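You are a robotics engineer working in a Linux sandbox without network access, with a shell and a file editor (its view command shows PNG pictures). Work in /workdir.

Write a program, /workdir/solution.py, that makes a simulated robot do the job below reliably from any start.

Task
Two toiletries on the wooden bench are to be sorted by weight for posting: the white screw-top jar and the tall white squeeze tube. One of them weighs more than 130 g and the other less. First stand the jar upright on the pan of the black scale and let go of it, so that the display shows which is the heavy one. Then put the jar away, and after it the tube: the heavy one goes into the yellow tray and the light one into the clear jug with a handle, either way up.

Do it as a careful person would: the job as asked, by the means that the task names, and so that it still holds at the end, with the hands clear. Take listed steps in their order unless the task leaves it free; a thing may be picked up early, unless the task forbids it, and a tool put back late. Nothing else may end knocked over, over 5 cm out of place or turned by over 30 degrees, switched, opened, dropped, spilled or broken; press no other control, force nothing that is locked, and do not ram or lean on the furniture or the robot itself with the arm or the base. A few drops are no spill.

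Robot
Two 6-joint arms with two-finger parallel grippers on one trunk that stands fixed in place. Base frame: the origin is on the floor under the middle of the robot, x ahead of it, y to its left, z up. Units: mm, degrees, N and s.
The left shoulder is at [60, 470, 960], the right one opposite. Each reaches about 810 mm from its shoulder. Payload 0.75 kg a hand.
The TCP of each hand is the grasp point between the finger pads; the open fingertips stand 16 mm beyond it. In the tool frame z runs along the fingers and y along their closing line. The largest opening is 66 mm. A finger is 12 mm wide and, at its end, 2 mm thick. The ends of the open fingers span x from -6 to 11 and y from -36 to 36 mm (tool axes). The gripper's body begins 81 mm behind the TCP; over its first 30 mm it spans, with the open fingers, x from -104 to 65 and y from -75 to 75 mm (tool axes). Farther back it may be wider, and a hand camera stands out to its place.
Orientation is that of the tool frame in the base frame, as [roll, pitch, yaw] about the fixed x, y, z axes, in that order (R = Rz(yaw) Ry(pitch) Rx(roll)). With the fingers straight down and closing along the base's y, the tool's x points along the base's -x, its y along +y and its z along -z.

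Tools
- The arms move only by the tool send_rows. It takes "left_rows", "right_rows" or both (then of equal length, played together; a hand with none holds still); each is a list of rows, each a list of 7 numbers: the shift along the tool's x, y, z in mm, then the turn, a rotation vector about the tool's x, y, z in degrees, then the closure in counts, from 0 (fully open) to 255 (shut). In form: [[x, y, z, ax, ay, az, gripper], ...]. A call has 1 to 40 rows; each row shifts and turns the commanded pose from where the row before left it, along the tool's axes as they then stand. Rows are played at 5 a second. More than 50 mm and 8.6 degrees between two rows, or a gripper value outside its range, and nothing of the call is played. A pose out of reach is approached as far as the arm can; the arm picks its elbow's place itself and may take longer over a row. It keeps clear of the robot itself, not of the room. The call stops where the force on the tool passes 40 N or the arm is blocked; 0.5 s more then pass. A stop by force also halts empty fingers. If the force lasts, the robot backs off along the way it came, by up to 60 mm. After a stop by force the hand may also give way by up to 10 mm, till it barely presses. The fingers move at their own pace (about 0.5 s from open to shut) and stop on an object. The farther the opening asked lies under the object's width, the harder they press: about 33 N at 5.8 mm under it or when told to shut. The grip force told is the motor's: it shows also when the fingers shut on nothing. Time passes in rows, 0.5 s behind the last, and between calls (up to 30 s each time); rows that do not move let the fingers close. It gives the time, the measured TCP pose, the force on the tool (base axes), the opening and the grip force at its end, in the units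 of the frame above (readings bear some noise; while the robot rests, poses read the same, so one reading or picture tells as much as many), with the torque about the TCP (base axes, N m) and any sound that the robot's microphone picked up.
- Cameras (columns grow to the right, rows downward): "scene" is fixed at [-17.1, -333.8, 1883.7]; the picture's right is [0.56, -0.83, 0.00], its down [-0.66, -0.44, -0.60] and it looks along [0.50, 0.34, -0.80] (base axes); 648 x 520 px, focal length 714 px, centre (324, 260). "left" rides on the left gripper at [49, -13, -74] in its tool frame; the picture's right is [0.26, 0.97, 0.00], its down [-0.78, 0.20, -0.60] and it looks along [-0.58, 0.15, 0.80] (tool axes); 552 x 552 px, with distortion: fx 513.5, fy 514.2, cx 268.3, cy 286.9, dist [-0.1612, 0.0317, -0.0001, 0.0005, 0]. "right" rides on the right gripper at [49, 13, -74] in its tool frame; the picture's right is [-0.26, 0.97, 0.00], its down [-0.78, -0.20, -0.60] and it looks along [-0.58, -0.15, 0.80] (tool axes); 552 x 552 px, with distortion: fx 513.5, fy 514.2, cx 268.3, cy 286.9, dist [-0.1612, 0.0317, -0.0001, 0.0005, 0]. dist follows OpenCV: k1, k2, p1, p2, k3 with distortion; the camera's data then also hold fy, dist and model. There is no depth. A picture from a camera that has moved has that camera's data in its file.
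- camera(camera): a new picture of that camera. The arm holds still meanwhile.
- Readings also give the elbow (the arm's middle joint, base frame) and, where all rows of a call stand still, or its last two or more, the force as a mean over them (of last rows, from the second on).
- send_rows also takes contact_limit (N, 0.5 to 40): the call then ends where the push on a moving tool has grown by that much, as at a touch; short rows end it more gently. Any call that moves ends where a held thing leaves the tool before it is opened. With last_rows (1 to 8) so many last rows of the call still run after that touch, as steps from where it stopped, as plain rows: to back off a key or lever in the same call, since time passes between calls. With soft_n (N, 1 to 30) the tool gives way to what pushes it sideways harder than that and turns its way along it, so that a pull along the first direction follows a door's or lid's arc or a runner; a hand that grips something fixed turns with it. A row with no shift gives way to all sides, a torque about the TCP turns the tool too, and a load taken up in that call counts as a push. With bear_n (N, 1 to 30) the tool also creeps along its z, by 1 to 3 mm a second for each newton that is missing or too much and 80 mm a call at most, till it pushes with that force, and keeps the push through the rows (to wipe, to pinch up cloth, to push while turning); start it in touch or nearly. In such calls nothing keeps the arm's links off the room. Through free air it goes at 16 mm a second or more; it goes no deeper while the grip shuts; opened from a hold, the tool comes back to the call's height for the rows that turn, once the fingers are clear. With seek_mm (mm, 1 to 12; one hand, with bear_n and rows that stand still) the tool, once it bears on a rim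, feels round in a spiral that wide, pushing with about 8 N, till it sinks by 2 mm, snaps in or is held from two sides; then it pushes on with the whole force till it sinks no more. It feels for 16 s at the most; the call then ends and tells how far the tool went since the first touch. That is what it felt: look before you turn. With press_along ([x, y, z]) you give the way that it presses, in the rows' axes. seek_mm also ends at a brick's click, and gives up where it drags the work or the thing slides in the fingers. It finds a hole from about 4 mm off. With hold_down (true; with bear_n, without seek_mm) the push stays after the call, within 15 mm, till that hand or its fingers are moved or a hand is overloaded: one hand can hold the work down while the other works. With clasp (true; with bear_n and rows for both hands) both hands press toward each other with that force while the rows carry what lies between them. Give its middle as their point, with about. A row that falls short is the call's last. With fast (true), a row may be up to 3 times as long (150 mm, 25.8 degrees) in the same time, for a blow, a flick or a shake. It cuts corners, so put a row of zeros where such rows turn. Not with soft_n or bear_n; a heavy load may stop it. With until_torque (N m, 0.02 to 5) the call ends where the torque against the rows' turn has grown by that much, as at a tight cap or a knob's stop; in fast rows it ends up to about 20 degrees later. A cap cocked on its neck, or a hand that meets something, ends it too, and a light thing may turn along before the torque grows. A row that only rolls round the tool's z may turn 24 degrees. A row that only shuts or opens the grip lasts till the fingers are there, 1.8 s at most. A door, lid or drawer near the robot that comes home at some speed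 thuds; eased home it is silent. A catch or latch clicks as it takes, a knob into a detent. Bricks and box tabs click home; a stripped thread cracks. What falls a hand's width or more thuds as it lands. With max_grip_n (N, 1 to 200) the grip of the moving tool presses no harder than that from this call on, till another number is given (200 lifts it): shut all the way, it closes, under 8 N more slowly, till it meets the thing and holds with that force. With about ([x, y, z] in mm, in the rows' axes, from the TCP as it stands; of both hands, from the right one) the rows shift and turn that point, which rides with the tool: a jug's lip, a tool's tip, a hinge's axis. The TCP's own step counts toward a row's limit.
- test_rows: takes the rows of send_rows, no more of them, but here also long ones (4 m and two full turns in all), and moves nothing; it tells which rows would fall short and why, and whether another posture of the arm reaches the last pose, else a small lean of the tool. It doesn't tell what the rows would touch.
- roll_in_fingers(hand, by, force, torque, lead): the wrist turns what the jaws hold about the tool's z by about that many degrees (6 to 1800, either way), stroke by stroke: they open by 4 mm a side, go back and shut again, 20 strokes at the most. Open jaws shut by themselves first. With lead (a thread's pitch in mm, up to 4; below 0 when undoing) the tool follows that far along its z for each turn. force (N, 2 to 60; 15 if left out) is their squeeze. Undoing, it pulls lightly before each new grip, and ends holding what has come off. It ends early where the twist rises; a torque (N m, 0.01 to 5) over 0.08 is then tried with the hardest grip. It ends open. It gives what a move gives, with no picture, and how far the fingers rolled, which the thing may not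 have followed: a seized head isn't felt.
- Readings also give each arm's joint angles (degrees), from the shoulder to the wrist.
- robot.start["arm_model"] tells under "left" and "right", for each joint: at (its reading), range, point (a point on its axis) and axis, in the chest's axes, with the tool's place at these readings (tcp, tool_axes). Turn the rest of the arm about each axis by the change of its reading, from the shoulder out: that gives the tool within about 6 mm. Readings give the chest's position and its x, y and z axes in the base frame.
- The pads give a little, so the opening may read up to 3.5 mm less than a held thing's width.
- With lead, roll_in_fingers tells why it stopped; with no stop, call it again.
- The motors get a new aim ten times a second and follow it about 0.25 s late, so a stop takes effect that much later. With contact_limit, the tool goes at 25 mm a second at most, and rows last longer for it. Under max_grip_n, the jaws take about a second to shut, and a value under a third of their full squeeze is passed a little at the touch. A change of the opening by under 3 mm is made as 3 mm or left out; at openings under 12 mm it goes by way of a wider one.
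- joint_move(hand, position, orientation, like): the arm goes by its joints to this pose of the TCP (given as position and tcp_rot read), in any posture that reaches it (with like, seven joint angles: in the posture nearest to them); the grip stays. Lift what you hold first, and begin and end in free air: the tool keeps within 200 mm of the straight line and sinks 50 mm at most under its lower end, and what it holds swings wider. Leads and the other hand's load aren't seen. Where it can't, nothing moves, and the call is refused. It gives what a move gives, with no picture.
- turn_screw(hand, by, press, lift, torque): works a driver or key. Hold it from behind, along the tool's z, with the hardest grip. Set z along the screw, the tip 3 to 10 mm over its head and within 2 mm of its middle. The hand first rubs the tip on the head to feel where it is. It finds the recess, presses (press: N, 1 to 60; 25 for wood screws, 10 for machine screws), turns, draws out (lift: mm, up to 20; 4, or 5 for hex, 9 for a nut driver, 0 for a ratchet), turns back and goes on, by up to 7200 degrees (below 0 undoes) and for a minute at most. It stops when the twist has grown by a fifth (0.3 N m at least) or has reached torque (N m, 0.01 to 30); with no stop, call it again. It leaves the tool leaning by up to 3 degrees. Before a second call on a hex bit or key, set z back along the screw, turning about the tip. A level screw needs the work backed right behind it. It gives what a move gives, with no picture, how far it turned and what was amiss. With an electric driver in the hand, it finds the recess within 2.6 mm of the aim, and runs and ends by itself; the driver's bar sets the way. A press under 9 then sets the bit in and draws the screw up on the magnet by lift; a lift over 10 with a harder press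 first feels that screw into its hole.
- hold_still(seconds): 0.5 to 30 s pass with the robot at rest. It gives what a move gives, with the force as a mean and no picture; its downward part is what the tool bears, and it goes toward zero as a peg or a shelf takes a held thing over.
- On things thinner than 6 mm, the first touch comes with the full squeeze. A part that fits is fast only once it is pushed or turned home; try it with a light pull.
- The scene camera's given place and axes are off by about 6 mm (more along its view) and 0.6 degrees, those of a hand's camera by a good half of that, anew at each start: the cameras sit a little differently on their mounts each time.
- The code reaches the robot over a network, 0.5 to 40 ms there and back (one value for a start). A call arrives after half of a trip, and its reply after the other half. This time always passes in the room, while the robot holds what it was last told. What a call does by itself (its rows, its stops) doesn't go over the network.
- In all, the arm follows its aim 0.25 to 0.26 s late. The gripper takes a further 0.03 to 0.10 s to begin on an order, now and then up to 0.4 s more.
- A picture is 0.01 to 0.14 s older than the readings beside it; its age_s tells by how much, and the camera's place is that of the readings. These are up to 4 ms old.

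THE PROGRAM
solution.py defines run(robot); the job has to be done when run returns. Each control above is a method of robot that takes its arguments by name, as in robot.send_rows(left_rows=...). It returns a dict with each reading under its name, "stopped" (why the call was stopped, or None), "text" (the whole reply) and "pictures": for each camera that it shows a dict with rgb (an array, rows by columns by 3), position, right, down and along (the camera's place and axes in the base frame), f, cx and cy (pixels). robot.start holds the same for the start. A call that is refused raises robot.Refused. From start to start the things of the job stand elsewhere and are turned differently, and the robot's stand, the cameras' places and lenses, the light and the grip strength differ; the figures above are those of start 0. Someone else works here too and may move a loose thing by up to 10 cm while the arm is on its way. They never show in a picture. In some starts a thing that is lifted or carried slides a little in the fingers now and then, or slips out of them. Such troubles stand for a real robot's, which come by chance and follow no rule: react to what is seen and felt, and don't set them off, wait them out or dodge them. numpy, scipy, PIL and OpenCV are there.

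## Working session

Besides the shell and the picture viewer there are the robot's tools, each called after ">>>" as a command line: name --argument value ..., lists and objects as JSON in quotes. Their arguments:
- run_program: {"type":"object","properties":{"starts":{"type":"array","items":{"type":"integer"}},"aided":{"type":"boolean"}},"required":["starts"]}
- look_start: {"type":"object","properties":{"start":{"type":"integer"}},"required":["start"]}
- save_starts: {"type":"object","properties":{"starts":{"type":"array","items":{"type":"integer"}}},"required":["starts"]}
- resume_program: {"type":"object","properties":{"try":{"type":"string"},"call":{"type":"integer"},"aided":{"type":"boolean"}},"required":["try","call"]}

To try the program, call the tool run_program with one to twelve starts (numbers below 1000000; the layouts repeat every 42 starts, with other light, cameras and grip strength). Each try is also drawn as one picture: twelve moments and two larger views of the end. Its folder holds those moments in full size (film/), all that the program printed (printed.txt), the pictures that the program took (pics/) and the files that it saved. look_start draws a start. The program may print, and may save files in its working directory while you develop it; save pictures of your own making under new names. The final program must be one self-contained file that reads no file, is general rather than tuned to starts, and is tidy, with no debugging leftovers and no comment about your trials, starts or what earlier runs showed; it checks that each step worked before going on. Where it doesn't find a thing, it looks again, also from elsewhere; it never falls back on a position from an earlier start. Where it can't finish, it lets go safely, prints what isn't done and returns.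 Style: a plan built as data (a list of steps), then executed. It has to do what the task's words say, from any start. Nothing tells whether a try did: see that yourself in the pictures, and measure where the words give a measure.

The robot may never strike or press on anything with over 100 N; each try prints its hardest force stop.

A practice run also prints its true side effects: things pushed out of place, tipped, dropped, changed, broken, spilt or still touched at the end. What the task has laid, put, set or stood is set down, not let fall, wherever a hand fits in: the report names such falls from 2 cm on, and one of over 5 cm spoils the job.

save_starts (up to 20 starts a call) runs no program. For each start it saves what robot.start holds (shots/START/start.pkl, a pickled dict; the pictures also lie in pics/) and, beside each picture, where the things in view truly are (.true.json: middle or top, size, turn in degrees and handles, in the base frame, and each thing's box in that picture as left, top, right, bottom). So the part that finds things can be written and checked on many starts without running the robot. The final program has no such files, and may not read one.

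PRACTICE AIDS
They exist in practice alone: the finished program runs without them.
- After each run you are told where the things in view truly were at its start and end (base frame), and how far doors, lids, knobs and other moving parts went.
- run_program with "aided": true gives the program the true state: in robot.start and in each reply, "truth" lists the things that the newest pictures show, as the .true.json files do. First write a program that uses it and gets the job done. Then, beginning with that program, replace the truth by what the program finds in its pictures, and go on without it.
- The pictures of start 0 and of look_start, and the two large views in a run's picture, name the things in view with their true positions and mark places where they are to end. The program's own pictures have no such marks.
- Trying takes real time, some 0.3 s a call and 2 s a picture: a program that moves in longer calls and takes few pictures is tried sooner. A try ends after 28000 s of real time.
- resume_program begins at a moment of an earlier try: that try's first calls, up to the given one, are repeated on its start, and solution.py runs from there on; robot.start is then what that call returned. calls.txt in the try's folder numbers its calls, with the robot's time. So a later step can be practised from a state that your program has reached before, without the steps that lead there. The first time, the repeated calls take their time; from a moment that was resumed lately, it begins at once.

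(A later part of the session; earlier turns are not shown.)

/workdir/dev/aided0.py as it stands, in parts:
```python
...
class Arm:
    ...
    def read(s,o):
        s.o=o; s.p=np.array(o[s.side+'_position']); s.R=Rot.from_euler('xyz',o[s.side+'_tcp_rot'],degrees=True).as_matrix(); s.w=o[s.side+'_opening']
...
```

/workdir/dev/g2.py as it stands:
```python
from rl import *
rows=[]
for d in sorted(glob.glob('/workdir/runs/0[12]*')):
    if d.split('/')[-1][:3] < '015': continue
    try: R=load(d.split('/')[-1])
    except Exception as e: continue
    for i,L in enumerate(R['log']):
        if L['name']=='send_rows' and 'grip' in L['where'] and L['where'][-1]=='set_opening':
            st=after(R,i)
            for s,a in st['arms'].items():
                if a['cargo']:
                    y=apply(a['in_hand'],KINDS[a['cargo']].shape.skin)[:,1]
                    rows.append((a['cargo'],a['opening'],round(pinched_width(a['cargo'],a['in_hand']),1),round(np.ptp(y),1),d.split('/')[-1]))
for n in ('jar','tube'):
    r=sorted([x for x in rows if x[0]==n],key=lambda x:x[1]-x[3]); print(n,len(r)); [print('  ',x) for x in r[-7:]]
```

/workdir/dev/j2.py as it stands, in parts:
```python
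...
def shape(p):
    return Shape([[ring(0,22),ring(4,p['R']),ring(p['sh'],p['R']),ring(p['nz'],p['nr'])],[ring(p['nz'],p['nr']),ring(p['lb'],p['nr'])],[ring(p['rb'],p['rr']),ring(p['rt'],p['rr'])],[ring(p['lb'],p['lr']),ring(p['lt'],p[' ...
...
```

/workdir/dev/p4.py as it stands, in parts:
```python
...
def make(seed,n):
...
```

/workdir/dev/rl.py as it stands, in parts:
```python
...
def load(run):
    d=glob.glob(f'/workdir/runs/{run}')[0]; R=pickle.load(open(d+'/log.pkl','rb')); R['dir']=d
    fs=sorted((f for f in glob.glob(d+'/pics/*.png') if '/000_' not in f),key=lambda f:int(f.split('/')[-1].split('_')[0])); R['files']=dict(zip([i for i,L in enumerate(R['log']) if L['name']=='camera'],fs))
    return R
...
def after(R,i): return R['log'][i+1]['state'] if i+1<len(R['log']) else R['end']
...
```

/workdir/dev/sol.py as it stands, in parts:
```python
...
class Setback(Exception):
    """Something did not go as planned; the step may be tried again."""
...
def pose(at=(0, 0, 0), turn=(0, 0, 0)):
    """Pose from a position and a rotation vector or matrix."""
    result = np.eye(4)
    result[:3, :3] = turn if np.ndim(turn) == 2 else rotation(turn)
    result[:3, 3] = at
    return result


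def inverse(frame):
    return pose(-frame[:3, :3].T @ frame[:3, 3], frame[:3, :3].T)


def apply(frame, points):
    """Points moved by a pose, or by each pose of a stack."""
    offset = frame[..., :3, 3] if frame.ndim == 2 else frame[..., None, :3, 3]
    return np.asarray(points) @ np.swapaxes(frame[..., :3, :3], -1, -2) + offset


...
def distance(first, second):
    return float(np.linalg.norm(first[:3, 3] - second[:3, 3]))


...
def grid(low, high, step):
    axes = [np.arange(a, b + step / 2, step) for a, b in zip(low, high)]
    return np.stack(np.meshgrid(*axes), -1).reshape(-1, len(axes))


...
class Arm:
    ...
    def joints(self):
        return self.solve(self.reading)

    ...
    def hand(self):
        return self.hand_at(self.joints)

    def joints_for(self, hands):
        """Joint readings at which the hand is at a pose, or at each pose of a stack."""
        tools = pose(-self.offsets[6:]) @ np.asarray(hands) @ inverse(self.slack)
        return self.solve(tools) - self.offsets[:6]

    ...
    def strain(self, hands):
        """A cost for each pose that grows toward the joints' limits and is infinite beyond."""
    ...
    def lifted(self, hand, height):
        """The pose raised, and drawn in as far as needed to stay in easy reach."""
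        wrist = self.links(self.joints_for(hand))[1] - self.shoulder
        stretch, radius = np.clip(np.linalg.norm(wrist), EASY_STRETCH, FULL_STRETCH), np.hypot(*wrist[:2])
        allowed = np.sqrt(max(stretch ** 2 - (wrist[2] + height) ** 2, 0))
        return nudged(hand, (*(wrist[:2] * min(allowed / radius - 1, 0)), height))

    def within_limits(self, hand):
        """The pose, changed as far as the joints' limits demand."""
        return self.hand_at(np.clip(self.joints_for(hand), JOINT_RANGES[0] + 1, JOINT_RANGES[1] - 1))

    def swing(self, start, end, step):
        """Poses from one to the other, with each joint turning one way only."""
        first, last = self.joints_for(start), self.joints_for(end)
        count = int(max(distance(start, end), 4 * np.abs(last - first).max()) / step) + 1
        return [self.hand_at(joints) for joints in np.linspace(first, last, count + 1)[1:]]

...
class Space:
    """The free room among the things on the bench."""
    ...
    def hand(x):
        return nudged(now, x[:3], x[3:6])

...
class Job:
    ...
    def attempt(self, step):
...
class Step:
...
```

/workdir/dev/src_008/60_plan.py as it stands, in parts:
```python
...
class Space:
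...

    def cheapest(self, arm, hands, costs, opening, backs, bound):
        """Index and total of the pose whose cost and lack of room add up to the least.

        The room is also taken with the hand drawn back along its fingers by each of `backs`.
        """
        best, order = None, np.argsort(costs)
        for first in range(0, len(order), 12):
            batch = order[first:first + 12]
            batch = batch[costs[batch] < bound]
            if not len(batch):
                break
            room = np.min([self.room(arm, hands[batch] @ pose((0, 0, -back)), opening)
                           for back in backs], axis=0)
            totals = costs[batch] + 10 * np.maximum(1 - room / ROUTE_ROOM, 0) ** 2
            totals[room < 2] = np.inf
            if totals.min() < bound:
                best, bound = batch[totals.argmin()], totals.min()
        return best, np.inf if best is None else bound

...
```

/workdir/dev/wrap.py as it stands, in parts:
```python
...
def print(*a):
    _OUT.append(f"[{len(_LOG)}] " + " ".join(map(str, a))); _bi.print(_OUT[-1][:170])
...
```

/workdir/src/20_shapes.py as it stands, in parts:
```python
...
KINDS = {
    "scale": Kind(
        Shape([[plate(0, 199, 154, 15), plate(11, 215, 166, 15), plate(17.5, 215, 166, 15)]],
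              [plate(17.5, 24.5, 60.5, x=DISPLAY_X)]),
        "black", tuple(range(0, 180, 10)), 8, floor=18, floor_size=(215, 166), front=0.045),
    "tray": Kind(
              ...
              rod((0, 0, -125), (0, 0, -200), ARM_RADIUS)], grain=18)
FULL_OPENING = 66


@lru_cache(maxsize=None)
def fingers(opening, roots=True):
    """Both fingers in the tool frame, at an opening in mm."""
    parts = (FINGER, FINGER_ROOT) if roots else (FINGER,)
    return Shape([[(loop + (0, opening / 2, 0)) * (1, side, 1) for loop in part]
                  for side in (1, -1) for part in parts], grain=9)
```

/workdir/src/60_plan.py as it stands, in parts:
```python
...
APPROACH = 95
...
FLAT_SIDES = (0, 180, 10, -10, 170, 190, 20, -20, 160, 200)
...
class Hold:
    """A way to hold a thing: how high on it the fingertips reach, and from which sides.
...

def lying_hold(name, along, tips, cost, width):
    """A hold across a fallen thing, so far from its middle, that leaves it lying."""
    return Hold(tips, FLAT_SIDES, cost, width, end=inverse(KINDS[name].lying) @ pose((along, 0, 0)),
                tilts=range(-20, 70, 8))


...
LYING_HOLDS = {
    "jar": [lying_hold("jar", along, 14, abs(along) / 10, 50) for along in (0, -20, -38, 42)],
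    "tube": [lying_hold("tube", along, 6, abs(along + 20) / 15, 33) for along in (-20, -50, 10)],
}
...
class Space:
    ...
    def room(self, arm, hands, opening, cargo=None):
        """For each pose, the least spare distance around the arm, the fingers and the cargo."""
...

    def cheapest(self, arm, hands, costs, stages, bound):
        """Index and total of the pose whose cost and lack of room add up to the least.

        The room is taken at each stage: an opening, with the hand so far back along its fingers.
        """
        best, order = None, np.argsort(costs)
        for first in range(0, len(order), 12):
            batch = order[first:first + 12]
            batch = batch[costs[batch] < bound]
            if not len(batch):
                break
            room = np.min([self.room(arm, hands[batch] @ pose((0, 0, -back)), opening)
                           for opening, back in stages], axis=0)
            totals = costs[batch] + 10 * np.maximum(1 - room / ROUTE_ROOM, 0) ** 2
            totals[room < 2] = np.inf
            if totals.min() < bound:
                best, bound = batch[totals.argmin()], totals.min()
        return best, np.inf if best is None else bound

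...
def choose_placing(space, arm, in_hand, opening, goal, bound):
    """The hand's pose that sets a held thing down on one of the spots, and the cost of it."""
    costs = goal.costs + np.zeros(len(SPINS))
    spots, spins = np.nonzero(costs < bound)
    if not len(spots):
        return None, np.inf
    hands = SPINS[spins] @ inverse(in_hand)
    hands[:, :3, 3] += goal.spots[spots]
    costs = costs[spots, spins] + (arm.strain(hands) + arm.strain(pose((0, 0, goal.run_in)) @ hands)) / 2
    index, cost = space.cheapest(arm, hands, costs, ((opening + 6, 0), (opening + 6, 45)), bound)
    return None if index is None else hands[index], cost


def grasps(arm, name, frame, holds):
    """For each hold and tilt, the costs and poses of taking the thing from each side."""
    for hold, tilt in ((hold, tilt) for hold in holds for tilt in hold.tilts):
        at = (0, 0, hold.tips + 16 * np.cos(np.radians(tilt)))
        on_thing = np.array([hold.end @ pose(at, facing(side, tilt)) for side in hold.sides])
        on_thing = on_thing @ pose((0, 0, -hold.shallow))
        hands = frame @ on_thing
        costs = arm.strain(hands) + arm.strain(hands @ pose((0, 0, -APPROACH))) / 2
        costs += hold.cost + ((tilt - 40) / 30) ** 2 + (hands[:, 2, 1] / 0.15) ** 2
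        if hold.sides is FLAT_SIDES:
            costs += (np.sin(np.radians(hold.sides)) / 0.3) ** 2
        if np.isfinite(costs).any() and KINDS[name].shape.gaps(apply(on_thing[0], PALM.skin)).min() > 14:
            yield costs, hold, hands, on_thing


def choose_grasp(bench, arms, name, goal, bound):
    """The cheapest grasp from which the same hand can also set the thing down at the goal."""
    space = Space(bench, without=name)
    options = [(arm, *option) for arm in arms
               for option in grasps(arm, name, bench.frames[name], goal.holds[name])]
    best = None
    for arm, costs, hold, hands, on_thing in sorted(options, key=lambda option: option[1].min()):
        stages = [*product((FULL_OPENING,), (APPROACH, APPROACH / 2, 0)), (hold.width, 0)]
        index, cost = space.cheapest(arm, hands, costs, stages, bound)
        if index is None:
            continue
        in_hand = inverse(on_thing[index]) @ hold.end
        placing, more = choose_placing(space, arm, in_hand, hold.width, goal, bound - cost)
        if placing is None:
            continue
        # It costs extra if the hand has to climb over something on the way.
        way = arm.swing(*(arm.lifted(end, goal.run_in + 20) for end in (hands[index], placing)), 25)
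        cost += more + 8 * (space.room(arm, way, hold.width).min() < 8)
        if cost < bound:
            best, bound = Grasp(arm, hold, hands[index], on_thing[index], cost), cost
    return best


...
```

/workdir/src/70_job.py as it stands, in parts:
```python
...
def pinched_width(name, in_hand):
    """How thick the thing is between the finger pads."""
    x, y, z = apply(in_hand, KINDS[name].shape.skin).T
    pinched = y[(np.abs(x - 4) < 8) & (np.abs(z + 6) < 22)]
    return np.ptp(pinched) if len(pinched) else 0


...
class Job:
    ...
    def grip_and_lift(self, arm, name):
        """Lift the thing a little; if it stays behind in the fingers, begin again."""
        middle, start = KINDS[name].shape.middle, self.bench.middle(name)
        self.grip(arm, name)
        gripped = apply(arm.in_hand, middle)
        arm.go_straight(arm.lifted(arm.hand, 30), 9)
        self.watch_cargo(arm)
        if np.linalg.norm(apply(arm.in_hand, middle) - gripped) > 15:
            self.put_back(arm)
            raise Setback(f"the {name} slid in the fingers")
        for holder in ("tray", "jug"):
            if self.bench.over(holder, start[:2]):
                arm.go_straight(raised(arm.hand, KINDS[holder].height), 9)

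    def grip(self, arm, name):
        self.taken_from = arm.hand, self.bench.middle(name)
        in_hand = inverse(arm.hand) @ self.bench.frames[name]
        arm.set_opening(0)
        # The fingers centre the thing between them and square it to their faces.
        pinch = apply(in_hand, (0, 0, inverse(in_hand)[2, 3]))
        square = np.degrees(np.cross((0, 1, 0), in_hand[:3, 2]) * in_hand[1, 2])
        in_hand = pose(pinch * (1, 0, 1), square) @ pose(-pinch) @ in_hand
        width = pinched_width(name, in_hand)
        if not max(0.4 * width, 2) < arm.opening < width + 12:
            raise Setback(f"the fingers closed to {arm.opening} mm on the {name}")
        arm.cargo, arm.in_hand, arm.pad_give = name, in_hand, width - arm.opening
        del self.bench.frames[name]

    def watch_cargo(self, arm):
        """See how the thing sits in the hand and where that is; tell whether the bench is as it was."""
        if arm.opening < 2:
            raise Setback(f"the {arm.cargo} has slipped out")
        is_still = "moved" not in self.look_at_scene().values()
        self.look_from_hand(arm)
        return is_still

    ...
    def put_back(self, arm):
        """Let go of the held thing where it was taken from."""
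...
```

```bash
cd /workdir; cat src/30_view.py src/45_display.py; cat dev/p8.py dev/p4.py
```

```text
# ---------------------------------------------------------------- pictures

def camera_pose(picture):
    axes = np.column_stack([picture["right"], picture["down"], picture["along"]])
    return pose(picture["position"], Rotation.from_matrix(axes).as_matrix())


def sample(image, pixels):
    flat = pixels.reshape(-1, 2).astype(np.float32)
    block = np.resize(flat, (len(flat) // 1024 + 1, 1024, 2))
    values = cv2.remap(image, block, None, cv2.INTER_LINEAR).reshape(-1, *image.shape[2:])
    return values[:len(flat)].reshape(*pixels.shape[:-1], *image.shape[2:])


def doubled(normals):
    """Directions at twice their angle, so that opposite ones count alike."""
    x, y = normals[..., 0], normals[..., 1]
    return np.stack([x * x - y * y, 2 * x * y], -1)


def within(polygon, pixels, margin):
    legs = np.roll(polygon, -1, 0) - polygon
    normals = legs[:, ::-1] * (1, -1) / (np.linalg.norm(legs, axis=1)[:, None] + 1e-9)
    return (pixels @ normals.T - (polygon * normals).sum(1) < -margin).all(1)


def soft_step(values, width):
    return (0.5 + 0.5 * np.tanh(values / width)).astype(np.float32)


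class View:
    """A picture freed of distortion, with its edges and its camera's pose.

    Methods that take `seen` want the shape's pose in the camera's frame.
    """

    def __init__(self, picture, shrink=1):
        rgb = picture["rgb"]
        self.camera = camera_pose(picture)
        self.focal = picture["f"]
        self.centre = np.array([picture["cx"], picture["cy"]], float)
        valid = np.ones(rgb.shape[:2], np.uint8)
        if "dist" in picture:
            lens = np.array([[self.focal, 0, picture["cx"]], [0, picture["fy"], picture["cy"]],
                             [0, 0, 1]])
            self.centre += 20
            ideal = np.array([[self.focal, 0, self.centre[0]], [0, self.focal, self.centre[1]],
                              [0, 0, 1]])
            maps = cv2.initUndistortRectifyMap(lens, np.array(picture["dist"], float), None, ideal,
                                               (rgb.shape[1] + 40, rgb.shape[0] + 40), cv2.CV_32FC1)
            valid = cv2.remap(valid, *maps, cv2.INTER_NEAREST)
            rgb = cv2.remap(rgb, *maps, cv2.INTER_LINEAR, borderMode=cv2.BORDER_REPLICATE)
        rgb, valid = (cv2.resize(image, None, fx=1 / shrink, fy=1 / shrink, interpolation=cv2.INTER_AREA)
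                      for image in (rgb, valid))
        self.focal, self.centre = self.focal / shrink, (self.centre + 0.5) / shrink - 0.5
        self.rgb = rgb.astype(np.float32)
        self.valid = cv2.erode(valid, np.ones((5, 5), np.uint8), borderValue=0)
        self.free = self.valid.copy()
        self.changed = None
        red, green, blue = cv2.split(self.rgb / 160)
        self.tones = cv2.merge([(red + green + blue) / 3, 2 * (red - green), 2 * (green - blue)])
        self.tensor = cv2.GaussianBlur(self.gradients(0.8), (0, 0), 0.7)
        # A broad slope of brightness, such as glare, is no edge.
        glare = cv2.erode(self.tensor[..., 2], np.ones((11, 11), np.uint8))[..., None]
        self.edges = self.tensor[..., :2] / (self.tensor[..., 2:] + 3 * glare + 0.025 ** 2)

    def gradients(self, blur):
        """Structure tensor: the doubled direction of the gradient, then its energy."""
        tones = cv2.GaussianBlur(self.tones, (0, 0), blur)
        gx, gy = (cv2.Sobel(tones, cv2.CV_32F, *order, scale=1 / 8) for order in ((1, 0), (0, 1)))
        return np.dstack([(gx * gx - gy * gy).sum(2), 2 * (gx * gy).sum(2),
                          (gx * gx + gy * gy).sum(2)])

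    def soft_edges(self, blur):
        tensor = self.gradients(blur) * blur ** 2
        return tensor[..., :2] / (tensor[..., 2:] + 0.05 ** 2) * self.free[..., None]

    @cached_property
    def logs(self):
        return np.log(cv2.GaussianBlur(self.rgb, (0, 0), 1) + 4)

    def compare_with(self, earlier):
        """Note how much each pixel differs from an earlier picture of the same fixed camera."""
        change = cv2.blur(self.logs - earlier.logs, (3, 3))
        self.changed = soft_step(np.abs(change - np.median(change, (0, 1))).max(2) - 0.09, 0.03)

    @cached_property
    def colours(self):
        """How much each pixel looks white, yellow or black beside the bench's wood."""
        warmth, light = self.logs[..., 0] - self.logs[..., 2], self.logs.mean(2)
        spots = grid(*BENCH_AREA, 15)
        pixels = self.project(apply(inverse(self.camera), np.c_[spots, np.full(len(spots), BENCH_Z)]))
        pixels = pixels[sample(self.free, pixels) > 0]
        warmths, lights = (sample(image, pixels) if len(pixels) else image for image in (warmth, light))
        wood = max(np.percentile(warmths, 62), 0.2)
        warmth, light = warmth / wood, light - np.median(lights[warmths >= np.median(warmths)])
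        return {"white": soft_step(0.85 - warmth, 0.15) * soft_step(light + 0.6, 0.15),
                "yellow": soft_step(warmth - 0.9, 0.2) * soft_step(light + 0.7, 0.15),
                "black": soft_step(0.75 - warmth, 0.2) * (0.6 + 0.4 * soft_step(-light, 0.3))}

    def project(self, points):
        return self.focal * points[..., :2] / np.maximum(points[..., 2:], 1) + self.centre

    def hulls(self, shape, seen):
        """Each part's silhouette, as points of the shape and as pixels."""
        found = []
        for corners in shape.corners:
            points = apply(seen, corners)
            ahead = points[:, 2] > 12
            if ahead.sum() > 3:
                pixels = self.project(points[ahead]).astype(np.float32)
                order = cv2.convexHull(pixels, returnPoints=False).ravel()
                found.append((corners[ahead][order], pixels[order]))
        return found

    def cover(self, mask, shape, frame, margin):
        """Blank out in the mask what the shape hides, and some pixels around it."""
        for _, polygon in self.hulls(shape, inverse(self.camera) @ frame):
            polygon = np.round(polygon).astype(np.int32)
            cv2.fillConvexPoly(mask, polygon, 0)
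            cv2.polylines(mask, [polygon], True, 0, 2 * margin + 1)

    def outline(self, shape, seen, step=4):
        """Points of the shape on its visible edges, their pixels and the normals there."""
        hulls, eye = self.hulls(shape, seen), inverse(seen)[:3, 3]
        pieces = [shape.marks[((eye[:2] - shape.marks[:, :2]) * shape.marks[:, :2]).sum(1) > 0]]
        lines = [line for line in shape.lines if eye[2] > line[0, 2]]
        for index, loop in enumerate([hull[0] for hull in hulls] + lines):
            points, directions = walk(loop, step)
            pixels = self.project(apply(seen, points))
            is_line = index >= len(hulls)
            inside = np.zeros(len(points), bool)
            for other, (_, polygon) in enumerate(hulls):
                if other != index and (is_line or other or not shape.hollow):
                    inside |= within(polygon, pixels, 1.5 if is_line else -1)
            pieces.append(np.c_[points, directions][inside == is_line])
        points, directions = np.hsplit(np.vstack(pieces), 2)
        pixels = self.project(apply(seen, points))
        along = self.project(apply(seen, points + 0.5 * directions)) - pixels
        normals = along[:, ::-1] * (1, -1) / (np.linalg.norm(along, axis=1)[:, None] + 1e-9)
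        return points, pixels, normals

    def nearest_edges(self, pixels, normals, reach):
        """Distance along each normal to the likeliest edge, and that edge's strength."""
        offsets = np.arange(-reach - 1, reach + 2)
        tensor = sample(self.tensor, pixels[:, None] + offsets[:, None] * normals[:, None])
        across = 2 * (tensor[..., :2] * doubled(normals)[:, None]).sum(2) - tensor[..., 2]
        slope = np.sqrt(np.maximum(across, 0))
        before, here, after = slope[:, :-2], slope[:, 1:-1], slope[:, 2:]
        strength = here / (here + 0.04) * ((here >= before) & (here > after))
        best = (strength * np.exp(-(offsets[1:-1] / reach) ** 2)).argmax(1)
        at = np.arange(len(best)), best
        bend = np.minimum(before[at] - 2 * here[at] + after[at], -1e-9)
        fine = np.clip(0.5 * (before[at] - after[at]) / bend, -0.5, 0.5)
        return offsets[best + 1] + fine, strength[at]

    def support(self, shape, seen, free):
        """How well edges bear out the visible outline (0 to 1), and the share that is visible."""
        _, pixels, normals = self.outline(shape, seen)
        visible = sample(free, pixels) > 0
        if visible.sum() < 5:
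            return 0.0, 0.0
        pixels, normals = pixels[visible], normals[visible]
        agreement = (sample(self.edges, pixels) * doubled(normals)).sum(1)
        # Short ends count nearly as much as long sides.
        weights = 1 / (3 + (normals @ normals.T > 0.9).sum(1))
        return float(np.average(agreement, weights=weights)), float(visible.mean())


@dataclass
class Term:
    """A shape in a view; `seen` gives its pose in the camera's frame for some parameters."""
    view: View
    shape: Shape
    seen: Callable
    free: np.ndarray
    reach: float = 1.0

    def evidence(self, values):
        support, visible = self.view.support(self.shape, self.seen(values), self.free)
        return (support - 0.2) * visible ** 0.5

    def gaps(self, values, reach):
        """Per outline point: how it moves with each parameter, its edge's distance and weight."""
        points, pixels, normals = self.view.outline(self.shape, self.seen(values))
        visible = sample(self.free, pixels) > 0
        points, pixels, normals = points[visible], pixels[visible], normals[visible]
        if len(points) < 4:
            return np.zeros((0, len(values))), np.zeros(0), np.zeros(0)
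        reach = max(2, round(reach * self.reach))
        slopes = [((self.view.project(apply(self.seen(values + step), points)) - pixels)
                   * normals).sum(1) / 0.05 for step in 0.05 * np.eye(len(values))]
        gaps, strengths = self.view.nearest_edges(pixels, normals, reach)
        return np.column_stack(slopes) / reach, gaps / reach, (strengths / 0.6) ** 2


def fit(terms, spreads, reaches, start=None):
    """Parameters that lay the outlines on edges, held near zero by their expected spreads."""
    prior = np.asarray(spreads, float) ** -2
    values = np.zeros(len(prior)) if start is None else np.array(start, float)
    for reach in reaches:
        slopes, gaps, strengths = map(np.concatenate, zip(*(term.gaps(values, reach) for term in terms)))
        change = np.zeros(len(values))
        for _ in range(4):
            weights = strengths / (1 + ((gaps - slopes @ change) / 0.3) ** 2)
            change = np.linalg.solve(slopes.T @ (weights[:, None] * slopes) + np.diag(prior),
                                     slopes.T @ (weights * gaps) - prior * values)
        values = values + change
    return values


def peaks(places, scores, apart, count):
    """Indices of the best scores whose places lie some way from each other."""
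    chosen = []
    for index in np.argsort(-scores)[:3000]:
        if all(np.linalg.norm(places[index] - places[other]) > apart for other in chosen):
            chosen.append(index)
            if len(chosen) == count:
                break
    return chosen


# ---------------------------------------------------------------- the scale's display

LETTERING = {"012345": """
...+###++.. ....+##+... ...+####+.. ...+###++.. ......+##+. ..#######+.
..+######+. ..+####+... ..#######+. .+#######+. .....+###+. .+########.
.+###++##+. .+#####+... .+##+++###. .###+++###. ....+####+. .+##+......
.+##+..+##. .+#++##+... .+##...+##+ .##+...###. ....#####+. .+##+......
.###...+##+ ....+##+... .......+##+ .......+##. ...+##+##+. .+##+......
.###...+##+ ....+##+... ......+###. ......+##+. ..+##++##+. .+######+..
.###...+##+ ....+##+... ......###+. ....+###+.. ..##+.+##+. .+########.
.###...+##+ ....+##+... ....+###+.. ....####+.. .+##..+##+. .+##+++###+
.###...+##+ ....+##+... ...+###+... .....++###. +##+..+##+. .......+##+
.###...+##+ ....+##+... ..+###+.... .......+##+ +###++####+ .......+###
.###...+##+ ....+##+... ..###+..... ++++...+##+ +########## .+++...+###
.+##+..###. ....+##+... .+##+...... +###+..+##+ .++++++##++ .###+..+##+
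..#######+. .++#######+ +#########+ .+########. ......+##+. .+########.
..+#####+.. .+######### +#########+ ..#######+. ......+##+. ..+######+.
....++++... ..+++++++++ .+++++++++. ...+++++... .......++.. ...+++++...
""", "6789g": """
...+####+.. .+########+ ...+####+.. ...+###+... ...........
..+######+. .#########+ .+#######+. .+#######+. ...........
.+###++###. .++++++###+ .+##+.+###+ .+##+++##+. ...........
.+##+..+++. .......##+. .###...+##+ .###...+##. ...++++.+++
.###....... ......+##.. .###+..+##+ +##+...+##+ .+########+
.##+++#++.. .....+##+.. .+##+++###. +##+...+##+ .+###++###+
+########+. .....###... ..+######.. .###+..###+ +###...+##+
+####++###+ ....+##+... ..+######+. .+########+ +##+...+##+
+###...+##+ ....###.... .+##+..+##+ ..+#######+ +##+...+##+
+###...+##+ ...+##+.... +###...+##+ ...+++.+##+ +##+...+##+
.###...+##+ ...+##+.... +##+...+##+ .......+##+ +##+...+##+
.+##+..+##+ ...###+.... .###...+##+ .+##+.+###. +###+..###+
.+########. ...###..... .+###++###+ .+#######+. .+########+
..+######+. ..+###..... ..+######+. ..+#####+.. ..+####+##+
....++++... ...+++..... ...+++++... ...++++.... ...+++.+##+
........... ........... ........... ........... .+++...+##+
........... ........... ........... ........... .+##+++###+
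........... ........... ........... ........... ..#######+.
........... ........... ........... ........... ...++++++..
"""}
DISPLAY_HALF = (10, 27.5)
DISPLAY_SLACK = 6


def glyph(letter):
    """Ink of one letter of the display, at two pixels to the mm."""
    letters = next(key for key in LETTERING if letter in key)
    rows = [row.split()[letters.index(letter)] for row in LETTERING[letters].strip().splitlines()]
    ink = np.zeros((19, 11), np.float32)
    ink[:len(rows)] = [[".+#".index(mark) / 2 for mark in row] for row in rows]
    return cv2.resize(ink, None, fx=2, fy=2)


@lru_cache(maxsize=None)
def display_faces():
    """The display's ink for each weight from 0 to 999 g."""
    glyphs = {letter: glyph(letter) for letter in "0123456789g"}
    glyphs[" "] = np.zeros((38, 12), np.float32)
    height, width = (round(4 * half) for half in DISPLAY_HALF)
    faces = []
    for grams in range(1000):
        text = np.hstack([glyphs[letter] for letter in f"{grams} g"])
        wide, tall = (1.025, 1.0) if grams > 99 else (1.1, 1.07)
        placing = np.array([[wide, 0, (width - wide * text.shape[1]) / 2],
                            [0, tall, (height - tall * text.shape[0]) / 2]])
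        faces.append(cv2.warpAffine(text, placing, (width, height)))
    return faces


def standardised(images):
    """The images as unit vectors, less their slow changes of brightness."""
    rows = np.array([(image - cv2.blur(image, (31, 31))).ravel() for image in images])
    rows -= rows.mean(1, keepdims=True)
    return rows / (np.linalg.norm(rows, axis=1, keepdims=True) + 1e-6)


def read_display(view, scale, free):
    """The grams shown, or None unless it is clear on which side of the limit they are."""
    height, width = display_faces()[0].shape
    down, right = np.mgrid[:height + 2 * DISPLAY_SLACK, :width + 2 * DISPLAY_SLACK] / 2
    face = np.dstack([DISPLAY_X + down.mean() - down, right.mean() - right,
                      np.full(down.shape, KINDS["scale"].floor)])
    pixels = view.project(apply(inverse(view.camera) @ scale, face))
    if sample(free, pixels).mean() < 0.97:
        return None
    light = sample(view.rgb.mean(2), pixels)
    blur_x, blur_y = (0.8 / np.linalg.norm(np.diff(pixels, axis=axis), axis=2).mean() for axis in (1, 0))
    faces = [cv2.GaussianBlur(ink, (0, 0), blur_x, sigmaY=blur_y) for ink in display_faces()]
    known = standardised(faces)
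    corners = list(np.ndindex(2 * DISPLAY_SLACK + 1, 2 * DISPLAY_SLACK + 1))
    matches = known @ standardised(-light[y:y + height, x:x + width] for y, x in corners).T
    rough, corner = np.unravel_index(matches.argmax(), matches.shape)
    warp = np.float32([[1, 0, corners[corner][1]], [0, 1, corners[corner][0]]])
    try:
        warp = cv2.findTransformECC(faces[rough], -light, warp, cv2.MOTION_AFFINE)[1]
    except cv2.error:
        return None
    aligned = cv2.warpAffine(-light, warp, (width, height), borderMode=cv2.BORDER_REPLICATE,
                             flags=cv2.INTER_LINEAR | cv2.WARP_INVERSE_MAP)
    matches = known @ standardised([aligned])[0]
    grams = int(matches.argmax())
    rivals = (np.arange(len(known)) > LIMIT_G) != (grams > LIMIT_G)
    # 1 if the picture differs from a rival just as the best match does, 0 if it is halfway.
    lead = (matches[grams] - matches[rivals]) / (1 - known[rivals] @ known[grams])
    # A number whose first digit is washed out would seem to stand off the middle.
    middle = np.array([width / 2, height / 2])
    is_centred = np.abs(warp @ (*middle, 1) - middle - DISPLAY_SLACK).max() < DISPLAY_SLACK
    is_clear = is_centred and matches[grams] > 0.87 and lead.min() > 0.55
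    return grams if is_clear else None


"""dry run from a logged state"""
from p3 import *
from rl import load,after
import sol; sol.TRIES_PER_STEP=2
def state(a):
    r,i,n,holder=a.split(':'); R=load(r); J=Dry(after(R,2)['frames']); J.bench.frames=dict(after(R,int(i)-1)['frames']); J.bench.end_for_end=lambda v,n,f:Sighting(f,1,1,1)
    return J,n,holder
CASES='022_start109:35:jar:scale 021_start50:74:jar:tray 021_start50:133:jar:tray 021_start54:75:jar:tray 020_start52:-1:tube:jug 020_start50:-1:tube:jug 014_start20:-1:jar:scale 014_start22:-1:jar:scale 016_start21:-1:tube:jug 016_start22:-1:tube:jug'.split()
if __name__=='__main__':
  for a in sys.argv[1:] or CASES:
    try: J,n,holder=state(a); m=J.bench.middle(n).round(); f=J.bench.frames[n]
    except Exception as e: print(a,'skip',repr(e)); continue
    with contextlib.redirect_stdout(io.StringIO()) as o: ok=J.attempt(Step('x','put',(n,holder)))
    print(a,m,round(np.degrees(np.arctan2(f[1,2],f[0,2]))),ok,J.notes,o.getvalue()[-40:].strip())
"""dry run of the real Job with a fallen thing"""
from p3 import *
def free(b,n,f,off,m=1):
    p=apply(f,KINDS[n].shape.skin[::3]); p=p[p[:,2]>p[:,2].min()+8]
    return b.gaps(p,n).min()>m and p[:,0].min()>300+off[0]
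def lie(b,n,c,yaw):
    f=pose([*c,900],(0,0,yaw))@KINDS[n].lying
    return b.laid(n,f)
def make(seed,n):
    rng=np.random.default_rng(seed); off=OFFS[rng.integers(len(OFFS))]
    F={k:pose([v[0]+off[0],v[1]+off[1],900],(0,0,v[2])) for k,v in NOM.items()}
    J=Dry(F); b=J.bench; del b.frames[n]; b.end_for_end=lambda v,n,f:Sighting(f,1,1,1)
    if n=='tube': b.frames['jar']=raised(F['tray'],4); holder='jug'; at=F['tube'][:2,3]
    else: holder=('scale','tray')[seed%2]; at=F['jar'][:2,3] if holder=='scale' else F['scale'][:2,3]+(10,0)
    for _ in range(400):
        yaw=rng.uniform(0,360); d=np.array([np.cos(np.radians(yaw)),np.sin(np.radians(yaw))])
        c=at+d*rng.uniform(0.2,1.1)*(90 if n=='tube' else 65)+rng.normal(0,18,2)
        if not free(b,n,lie(b,n,c,yaw),off): continue
        if n=='jar':
            s=rng.choice((-1,1))
            for k in range(int(rng.uniform(0,60))):
                for dy,back in ((0,0),(4,1),(-4,1)):
                    y=np.radians(yaw+dy); c2=c+(2 if back else 3)*s*np.array([-np.sin(y),np.cos(y)]); f=lie(b,n,c2,yaw+dy)
                    if free(b,n,f,off) and b.frames.setdefault('_',None) is None and not b.frames.pop('_') and apply(f,KINDS[n].shape.middle)[2]<apply(lie(b,n,c,yaw),KINDS[n].shape.middle)[2]+1: c,yaw=c2,yaw+dy; break
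                else: break
        b.frames[n]=lie(b,n,c,yaw); return J,holder,off,c,yaw
def case(seed):
    n=WHAT; J,holder,off,c,yaw=make(seed,n); z=J.bench.middle(n)[2]; out=io.StringIO(); t=time.process_time()
    with contextlib.redirect_stdout(out):
        ok=J.attempt(Step('x','put',(n,holder)))
    sb=[l[16:] for l in out.getvalue().splitlines() if l.startswith('Setback')]
    return seed,ok,off,holder,(c-off).round(),round(yaw),round(z),J.notes[:8],sb[-1:],len(sb),round(time.process_time()-t)
WHAT=sys.argv[1]
if __name__=='__main__':
    import sol; sol.TRIES_PER_STEP=2
    seeds=range(int(sys.argv[2]),int(sys.argv[3])) if len(sys.argv)==4 else list(map(int,sys.argv[3:]))
    with mp.Pool(2) as P: R=[r for r in P.map(case,seeds,1) if r]
    print(len(R),'ok',sum(r[1] for r in R))
    for r in R:
        if not r[1] or len(sys.argv)>4: print(*r)
```

```bash
cd /workdir/dev; sed -i "s/ and L\['where'\]\[-1\]=='set_opening'//" g2.py; python3 g2.py; cat lib.py | head -20; cat p3.py
```

```text
jar 144
   ('jar', 49.0, np.float64(50.2), np.float64(50.3), '016_start21')
   ('jar', 49.0, np.float64(50.2), np.float64(50.3), '016_start21')
   ('jar', 49.0, np.float64(50.3), np.float64(50.3), '019_start42')
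   ('jar', 49.2, np.float64(50.2), np.float64(50.3), '019_start42')
   ('jar', 49.3, np.float64(50.3), np.float64(50.3), '015_start22')
   ('jar', 51.5, np.float64(50.4), np.float64(50.6), '024_start26')
   ('jar', 52.9, np.float64(50.2), np.float64(50.4), '021_start50')
tube 97
   ('tube', 18.5, np.float64(20.9), np.float64(30.8), '015_start26')
   ('tube', 29.6, np.float64(31.7), np.float64(41.6), '021_start53')
   ('tube', 29.7, np.float64(31.7), np.float64(41.6), '020_start50')
   ('tube', 19.0, np.float64(20.1), np.float64(30.8), '015_start26')
   ('tube', 19.0, np.float64(21.8), np.float64(30.8), '015_start26')
   ('tube', 29.9, np.float64(31.2), np.float64(41.6), '016_start24')
   ('tube', 28.8, np.float64(31.4), np.float64(40.2), '020_start53')
import glob,pickle,json,sys,time,numpy as np,cv2
sys.path.insert(0,'/workdir/dev')
from mont import mont
from v0 import true_poses
np.set_printoptions(precision=2,suppress=True,linewidth=200)
src=''.join(open(f).read() for f in sorted(glob.glob('/workdir/src/*.py')))
open('/workdir/dev/sol.py','w').write(src)
from sol import *
def draw(im,view,shape,frame,col=(255,0,0),step=4,k=1):
    for u in view.outline(shape,inverse(view.camera)@frame,step)[1]:
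        if np.abs(u).max()<5000: cv2.circle(im,tuple(int(v) for v in np.round((u+0.5)*k-0.5)),1 if k>1 else 0,col,-1)
def start(i):
    s=pickle.load(open(f'/workdir/shots/{i}/start.pkl','rb')); T=true_poses(json.load(open(f'/workdir/shots/{i}/pics/000_scene.true.json'))['things'])
    nom=dict(jar=(410,-50,0),tube=(400,90,90),scale=(580,20,0),jug=(520,220,-90),tray=(520,-180,0))
    n=next(iter(T)); off=np.round((T[n][:2,3]-nom[n][:2])/10)*10
    return s,{k:pose([v[0]+off[0],v[1]+off[1],900],(0,0,v[2])) for k,v in nom.items()},set(T)
"""dry run of the real Job with perfect perception and a thing moved by up to 10 cm"""
from lib import *
import multiprocessing as mp, io, contextlib
cv2.setNumThreads(1)
S0=pickle.load(open('/workdir/shots/1/start.pkl','rb'))
NOM=dict(jar=(410,-50,0),tube=(400,90,90),scale=(580,20,0),jug=(520,220,-90),tray=(520,-180,0))
OFFS=[(0,0)]*5+[(0,-50),(50,50),(50,0),(0,-100),(0,50),(50,-50)]
class Rob:
    start=S0; Refused=KeyError
class Dry(Job):
    def __init__(s,frames):
        super().__init__(Rob); s.bench.frames=dict(frames); s.bench.first_frames=dict(frames); s.notes=[]; s.minel=99; s.minroom=99
        for a in s.arms:
            def follow(hands,learn=True,a=a):
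                s.minel=min(s.minel,a.joints_for(hands)[:,2].min()); a.reading=a.links(a.joints_for(hands[-1]))[2]
            a.follow=follow
            def so(o,a=a):
                a.closure=round(255*(1-o/66)); a.opening=o if o else s.grasp.hold.width-2
            a.set_opening=so
            a.sink_onto=lambda g,a=a:a.follow([g])
    def look_at_scene(s): return {}
    def look_from_hand(s,arm,target=None): return None
    def survey(s):
        for a in s.arms: s.park(a)
    def aim(s,arm,name,c): return s.bench.frames[name]@s.grasp.on_thing
    def grip(s,arm,name):
        s.notes.append(f"{name[0]}{arm.side[0]}{s.grasp.hold.tips:.0f}c{s.grasp.cost:.0f}"); 
        s.taken_from=arm.hand,s.bench.middle(name); ih=inverse(arm.hand)@s.bench.frames[name]; arm.opening=pinched_width(name,ih)-2; arm.closure=255
        arm.cargo,arm.in_hand,arm.pad_give=name,ih,2; del s.bench.frames[name]
    def read_scale(s):
        d=apply(s.bench.frames['scale'],(DISPLAY_X,0,18))
        if not any(next(vantages(s.bench,a,'scale',d,260),None) is not None for a in s.arms): raise Setback('no vantage')
        return 161
def case(seed):
    rng=np.random.default_rng(seed); off=OFFS[rng.integers(len(OFFS))]
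    F={k:pose([v[0]+off[0],v[1]+off[1],900],(0,0,v[2])) for k,v in NOM.items()}
    n=list(NOM)[seed%5]; b=Bench(); b.frames=F
    for _ in range(200):
        a=rng.uniform(0,2*np.pi); d=rng.uniform(50,100)*np.array([np.cos(a),np.sin(a),0]); f=nudged(F[n],d,(0,0,rng.uniform(-10,10)))
        p=apply(f,KINDS[n].shape.skin[::3])
        if b.gaps(p,n).min()>8 and p[:,0].min()>300+off[0]: break
    else: return None
    J=Dry(F); J.bench.frames[n]=f; out=io.StringIO(); t=time.process_time(); ok=True
    with contextlib.redirect_stdout(out):
        for st in PLAN:
            if not J.attempt(st): ok=False; break
    sb=[l[11:] for l in out.getvalue().splitlines() if l.startswith('Setback')]
    return seed,ok,off,n,d[:2].round(),J.notes[:8],round(J.minel),sb[:1],len(sb),round(time.process_time()-t)
if __name__=='__main__':
    import sol; sol.TRIES_PER_STEP=2
    seeds=range(int(sys.argv[1]),int(sys.argv[2])) if len(sys.argv)==3 else list(map(int,sys.argv[2:]))
    with mp.Pool(2) as P: R=[r for r in P.map(case,seeds,1) if r]
    print(len(R),'ok',sum(r[1] for r in R))
    for r in R:
        if not r[1] or r[8] or len(r[5])>3 or r[6]<33 or max(int(x.split('c')[1]) for x in r[5])>22: print(*r)
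```

```bash
cd /workdir; cp -r src dev/src_bak_2; python3 - <<'E'
import re
def sub(f,a,b):
    s=open('src/'+f).read(); assert s.count(a)==1,(f,a,s.count(a)); open('src/'+f,'w').write(s.replace(a,b))
sub('20_shapes.py','''FULL_OPENING = 66
''','''FULL_OPENING = 66
BETWEEN_FINGERS = grid((-3, -60, -38), (9, 60, 16), 6) * (1, 0.5, 1)
''')
sub('60_plan.py','''    def cheapest(self, arm, hands, costs, stages, bound):
        """Index and total of the pose whose cost and lack of room add up to the least.

        The room is taken at each stage: an opening, with the hand so far back along its fingers.
        """
''','''    def cheapest(self, arm, hands, costs, opening, backs, bound):
        """Index and total of the pose whose cost and lack of room add up to the least.

        The room is taken between the fingers, and with the hand drawn back by each of `backs`.
        """
        pinched = BETWEEN_FINGERS * (1, opening / FULL_OPENING, 1)
''')
sub('60_plan.py','''            room = np.min([self.room(arm, hands[batch] @ pose((0, 0, -back)), opening)
                           for opening, back in stages], axis=0)
''','''            room = np.min([self.room(arm, hands[batch], opening, pinched),
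                           *(self.room(arm, hands[batch] @ pose((0, 0, -back)), opening) for back in backs)], 0)
''')
sub('60_plan.py','''costs, ((opening + 6, 0), (opening + 6, 45)), bound)''','''costs, opening + 6, (45,), bound)''')
sub('60_plan.py','''        stages = [*product((FULL_OPENING,), (APPROACH, APPROACH / 2, 0)), (hold.width, 0)]
        index, cost = space.cheapest(arm, hands, costs, stages, bound)
''','''        index, cost = space.cheapest(arm, hands, costs, FULL_OPENING, (APPROACH, APPROACH / 2), bound)
''')
sub('70_job.py','''        width = pinched_width(name, in_hand)
        if not max(0.4 * width, 2) < arm.opening < width + 12:
''','''        width, widest = pinched_width(name, in_hand), np.ptp(apply(in_hand, KINDS[name].shape.skin)[:, 1])
        if not max(0.4 * width, 2) < arm.opening < min(width + 12, widest):
''')
sub('70_job.py','''        """Lift the thing a little; if it stays behind in the fingers, begin again."""
''','''        """Lift the thing a little; if it stays behind or takes another along, begin again."""
''')
sub('70_job.py','''        self.watch_cargo(arm)
        if np.linalg.norm(apply(arm.in_hand, middle) - gripped) > 15:
            self.put_back(arm)
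            raise Setback(f"the {name} slid in the fingers")
''','''        is_still = self.watch_cargo(arm)
        if not is_still or np.linalg.norm(apply(arm.in_hand, middle) - gripped) > 15:
            self.put_back(arm)
            raise Setback(f"the {name} slid in the fingers" if is_still else "something else moved at the lift")
''')
E
cd dev; time python3 p8.py 022_start109:35:jar:scale 021_start50:74:jar:tray 021_start50:133:jar:tray 021_start54:75:jar:tray 024_start26:35:jar:scale 020_start52:-1:tube:jug 020_start50:-1:tube:jug; time python3 p3.py 0 40
```

```text
022_start109:35:jar:scale [496. -30. 925.] 3 True ['jl14c31', 'jl86c20'] 
021_start50:74:jar:tray [505. -92. 925.] -178 True ['jr93c14'] 
021_start50:133:jar:tray [ 609. -176.  925.] 12 False [] back at 'x': no hand can get at the jar
021_start54:75:jar:tray [ 522. -112.  925.] -148 True ['jr61c14'] 
024_start26:35:jar:scale [ 452. -113.  925.] 8 False [] back at 'x': no hand can get at the jar
020_start52:-1:tube:jug [396. 305. 908.] 110 True ['tl108c21'] 
020_start50:-1:tube:jug [495.  87. 908.] 170 False [] ack at 'x': no hand can get at the tube
40 ok 39
2 True (0, 50) scale [60. 22.] ['jl86c14', 'jl86c17', 'tl126c1'] 31 [] 0 5
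12 False (50, 50) scale [ 56. -20.] ['jl86c31'] 30 ["'put the jar away': no hand can get at the jar"] 2 5
31 True (50, 50) tube [-23. -47.] ['jr52c20', 'jr86c14', 'tl126c2'] 30 [] 0 6
real	0m20.050s
user	0m19.676s
sys	0m0.249s

real	1m18.213s
user	2m28.901s
sys	0m0.894s
```

```bash
cd /workdir/dev; cat > g3.py <<'E'
from rl import *
n=0
for pat in sys.argv[1:]:
  for d in sorted(glob.glob(f'/workdir/runs/{pat}*')):
    try: R=load(d.split('/')[-1])
    except Exception as e: continue
    for i,L in enumerate(R['log']):
        if L['name']=='camera' and L['args']['camera']=='scene' and 'grip_and_lift' in L['where']:
            a,b=L['state']['frames'],after(R,i)['frames']; n+=1
            for k in a:
                if k in b and distance(a[k],b[k])>1: print(d.split('/')[-1],i+1,k,a[k][:3,3].round(),b[k][:3,3].round())
print(n)
E
python3 g3.py 017 018 019 020 021 022 023 024; time python3 p4.py jar 0 60
```

```text
021_start50 97 tray [ 566. -187.  900.] [ 568. -180.  900.]
021_start54 94 tray [ 570. -240.  900.] [ 570. -246.  900.]
201
60 ok 42
1 False (0, -50) tray [609. 100.] 346 943 [] ['no hand can get at the jar'] 2 2
3 False (0, -100) tray [659.  65.] 85 943 [] ['no hand can get at the jar'] 2 2
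5 False (50, 0) tray [677.  25.] 291 943 [] ['no hand can get at the jar'] 2 1
7 False (50, -50) tray [694.  74.] 327 943 [] ['no hand can get at the jar'] 2 1
12 False (50, 50) scale [445.  -6.] 87 925 ['tl100c1'] ['no hand can get at the jar'] 2 9
13 False (0, 50) tray [692.  46.] 308 943 [] ['no hand can get at the jar'] 2 2
15 False (50, -50) tray [608.   6.] 294 943 [] ['no hand can get at the jar'] 2 2
19 False (50, 50) tray [563. -78.] 361 937 [] ['no hand can get at the jar'] 2 2
21 False (0, 0) tray [613. -62.] 210 943 [] ['no hand can get at the jar'] 2 4
26 False (0, 50) scale [445. -10.] 88 925 ['tl100c2'] ['no hand can get at the jar'] 2 10
31 False (50, 50) tray [618.  61.] 24 943 [] ['no hand can get at the jar'] 2 2
34 False (0, 0) scale [482. -75.] 351 937 ['jl14c30'] ['the left arm finds no free way'] 2 2
39 False (50, -50) tray [570. -77.] 182 936 [] ['no hand can get at the jar'] 2 4
41 False (50, 0) tray [661. -17.] 276 943 [] ['no hand can get at the jar'] 2 1
44 False (50, 0) scale [446.   2.] 89 925 ['tl100c1'] ['no hand can get at the jar'] 2 8
51 False (0, 0) tray [566.  27.] 111 943 [] ['no hand can get at the jar'] 2 4
55 False (50, -50) tray [693.  35.] 313 943 [] ['no hand can get at the jar'] 2 1
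59 False (0, -100) tray [623.  -2.] 297 943 [] ['no hand can get at the jar'] 2 3
real	2m0.672s
user	3m46.895s
sys	0m1.383s
```

```bash
cd /workdir; cp -r src dev/src_bak_3; python3 - <<'E'
def sub(f,a,b):
    s=open('src/'+f).read(); assert s.count(a)==1,(f,a,s.count(a)); open('src/'+f,'w').write(s.replace(a,b))
sub('60_plan.py','''def lying_hold(name, along, tips, cost, width):
    """A hold across a fallen thing, so far from its middle, that leaves it lying."""
    return Hold(tips, FLAT_SIDES, cost, width, end=inverse(KINDS[name].lying) @ pose((along, 0, 0)),
                tilts=range(-20, 70, 8))
''','''def lying_hold(name, along, tips, cost, width, roll=0):
    """A hold across a fallen thing, so far from its middle and rolled about it, that leaves it lying."""
    end = pose(turn=(0, 0, roll)) @ inverse(KINDS[name].lying) @ pose((along, 0, 0))
    return Hold(tips, FLAT_SIDES, cost, width, end=end, tilts=range(-20, 70, 8))
''')
sub('60_plan.py','''    "jar": [lying_hold("jar", along, 14, abs(along) / 10, 50) for along in (0, -20, -38, 42)],
''','''    "jar": [*(lying_hold("jar", along, 14, abs(along) / 10, 50) for along in (0, -20, -38, 42)),
            *(lying_hold("jar", along, 21, 10, 50, roll)
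              for along, roll in product((0, -25), (0, -25, 25, -42, 42)))],
''')
sub('60_plan.py','''        hands = frame @ on_thing
''','''        # A hand that leans sideways keeps its lower finger close to the thing.
        on_thing[:, :3, 3] += 8 * (frame @ on_thing)[:, 2:3, 1] * on_thing[:, :3, 1]
        hands = frame @ on_thing
''')
E
cd dev; time python3 p8.py 022_start109:35:jar:scale 021_start50:74:jar:tray 021_start50:133:jar:tray 021_start54:75:jar:tray 024_start26:35:jar:scale; time python3 p4.py jar 0 60
```

```text
022_start109:35:jar:scale [496. -30. 925.] 3 True ['jl14c31', 'jl86c20'] 
021_start50:74:jar:tray [505. -92. 925.] -178 True ['jr93c14'] 
021_start50:133:jar:tray [ 609. -176.  925.] 12 True ['jr21c48', 'jr61c6'] 
021_start54:75:jar:tray [ 522. -112.  925.] -148 True ['jr61c14'] 
024_start26:35:jar:scale [ 452. -113.  925.] 8 False [] back at 'x': no hand can get at the jar
60 ok 46
0 False (0, 50) scale [328. -55.] 93 925 ['jl14c18'] ['the left arm finds no free way'] 2 7
1 False (0, -50) tray [609. 100.] 346 943 [] ['no hand can get at the jar'] 2 4
5 False (50, 0) tray [677.  25.] 291 943 [] ['no hand can get at the jar'] 2 2
7 False (50, -50) tray [694.  74.] 327 943 [] ['no hand can get at the jar'] 2 2
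9 False (0, 0) tray [456.  58.] 91 936 ['jr21c58'] ['the right arm finds no free way'] 2 10
13 False (0, 50) tray [692.  46.] 308 943 [] ['no hand can get at the jar'] 2 3
15 False (50, -50) tray [608.   6.] 294 943 [] ['no hand can get at the jar'] 2 3
19 False (50, 50) tray [563. -78.] 361 937 [] ['no hand can get at the jar'] 2 4
26 False (0, 50) scale [445. -10.] 88 925 ['jl21c42'] ['the left arm finds no free way'] 2 3
31 False (50, 50) tray [618.  61.] 24 943 [] ['no hand can get at the jar'] 2 3
34 False (0, 0) scale [482. -75.] 351 937 ['jl14c30'] ['the left arm finds no free way'] 2 3
39 False (50, -50) tray [570. -77.] 182 936 [] ['no hand can get at the jar'] 2 7
41 False (50, 0) tray [661. -17.] 276 943 [] ['no hand can get at the jar'] 2 2
55 False (50, -50) tray [693.  35.] 313 943 [] ['no hand can get at the jar'] 2 2
real	0m20.528s
user	0m19.768s
sys	0m0.222s

real	2m7.244s
user	4m5.035s
sys	0m1.214s
```

```bash
cd /workdir/dev; cat > p9.py <<'E'
import sys; sys.argv=[sys.argv[0],'jar']+sys.argv[1:]
from p4 import *
import sol; sol.TRIES_PER_STEP=1
R0=Space.route
def route(s,arm,goal,step,cargo=None):
    try: return R0(s,arm,goal,step,cargo)
    except Setback:
        print(' start',arm.hand[:3,3].round(),arm.joints.round(),'goal',goal[:3,3].round(),arm.joints_for(goal).round(),'rooms',s.room(arm,(arm.hand,goal),arm.opening,cargo),'cargo',arm.cargo)
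        h=max(arm.hand[2,3],goal[2,3])
        for rise in (None,0,20,45,75,110):
            c=[arm.hand,goal]
            if rise is not None: c[1:1]=[arm.within_limits(arm.lifted(e,h+rise-e[2,3])) for e in c if h+rise>e[2,3]+1]
            ch=[x for leg in zip(c,c[1:]) for x in arm.swing(*leg,12)]
            print('   ',rise,arm.strain(c[1:]).round(),s.room(arm,ch,arm.opening,cargo).min().round())
        raise
Space.route=route
for seed in map(int,sys.argv[2:]):
    J,holder,off,c,yaw=make(seed,'jar'); print(seed,J.attempt(Step('x','put',('jar',holder))),J.notes)
E
python3 p9.py 0 9 26 34
```

```text
 start [328.  -5. 959.] [-58.  37.  64.  -7.  60.  21.] goal [425. 335. 954.] [-16.  10. 104. -11.  49.  30.] rooms [16.85 17.23] cargo jar
    None [0.] -6.0
    0 [0. 0.] -6.0
    20 [0. 0. 0.] -6.0
    45 [0. 0. 0.] -6.0
    75 [0. 0. 0.] 0.0
    110 [1. 0. 0.] 0.0
Setback at 'x': the left arm finds no free way
0 False ['jl14c18']
 start [457.  34. 972.] [ 42.  51.  48.  43.  54. -98.] goal [398. -43. 956.] [ 68.  55.  46. -51.  90. 104.] rooms [18.19  3.  ] cargo jar
    None [2.] -76.0
    0 [2. 2.] -67.0
    20 [2. 2. 2.] -46.0
    45 [2. 2. 2.] -19.0
    75 [2. 2. 2.] -6.0
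    110 [2. 2. 2.] 0.0
Setback at 'x': the right arm finds no free way
9 False ['jr21c58']
 start [441.  18. 967.] [-56.  48.  45.  19.  69.  33.] goal [397. 337. 962.] [-24.  14.  95.   4.  70. -75.] rooms [18.37 19.81] cargo jar
    None [1.] -6.0
    0 [1. 1.] -6.0
    20 [1. 1. 1.] -6.0
    45 [1. 1. 1.] -6.0
    75 [1. 1. 1.] 0.0
    110 [1. 1. 1.] 0.0
Setback at 'x': the left arm finds no free way
26 False ['jl21c42']
 start [444. -68. 967.] [-61.  52.  45.  30.  48. -45.] goal [400. 285. 951.] [ -49.   24.   96.   45.   75. -117.] rooms [12.73 24.81] cargo jar
    None [2.] -6.0
    0 [2. 2.] -6.0
    20 [1. 2. 2.] -6.0
    45 [1. 2. 2.] -6.0
    75 [1. 2. 2.] -2.0
    110 [1. 1. 2.] 3.0
Setback at 'x': the left arm finds no free way
34 False ['jl14c30']
```

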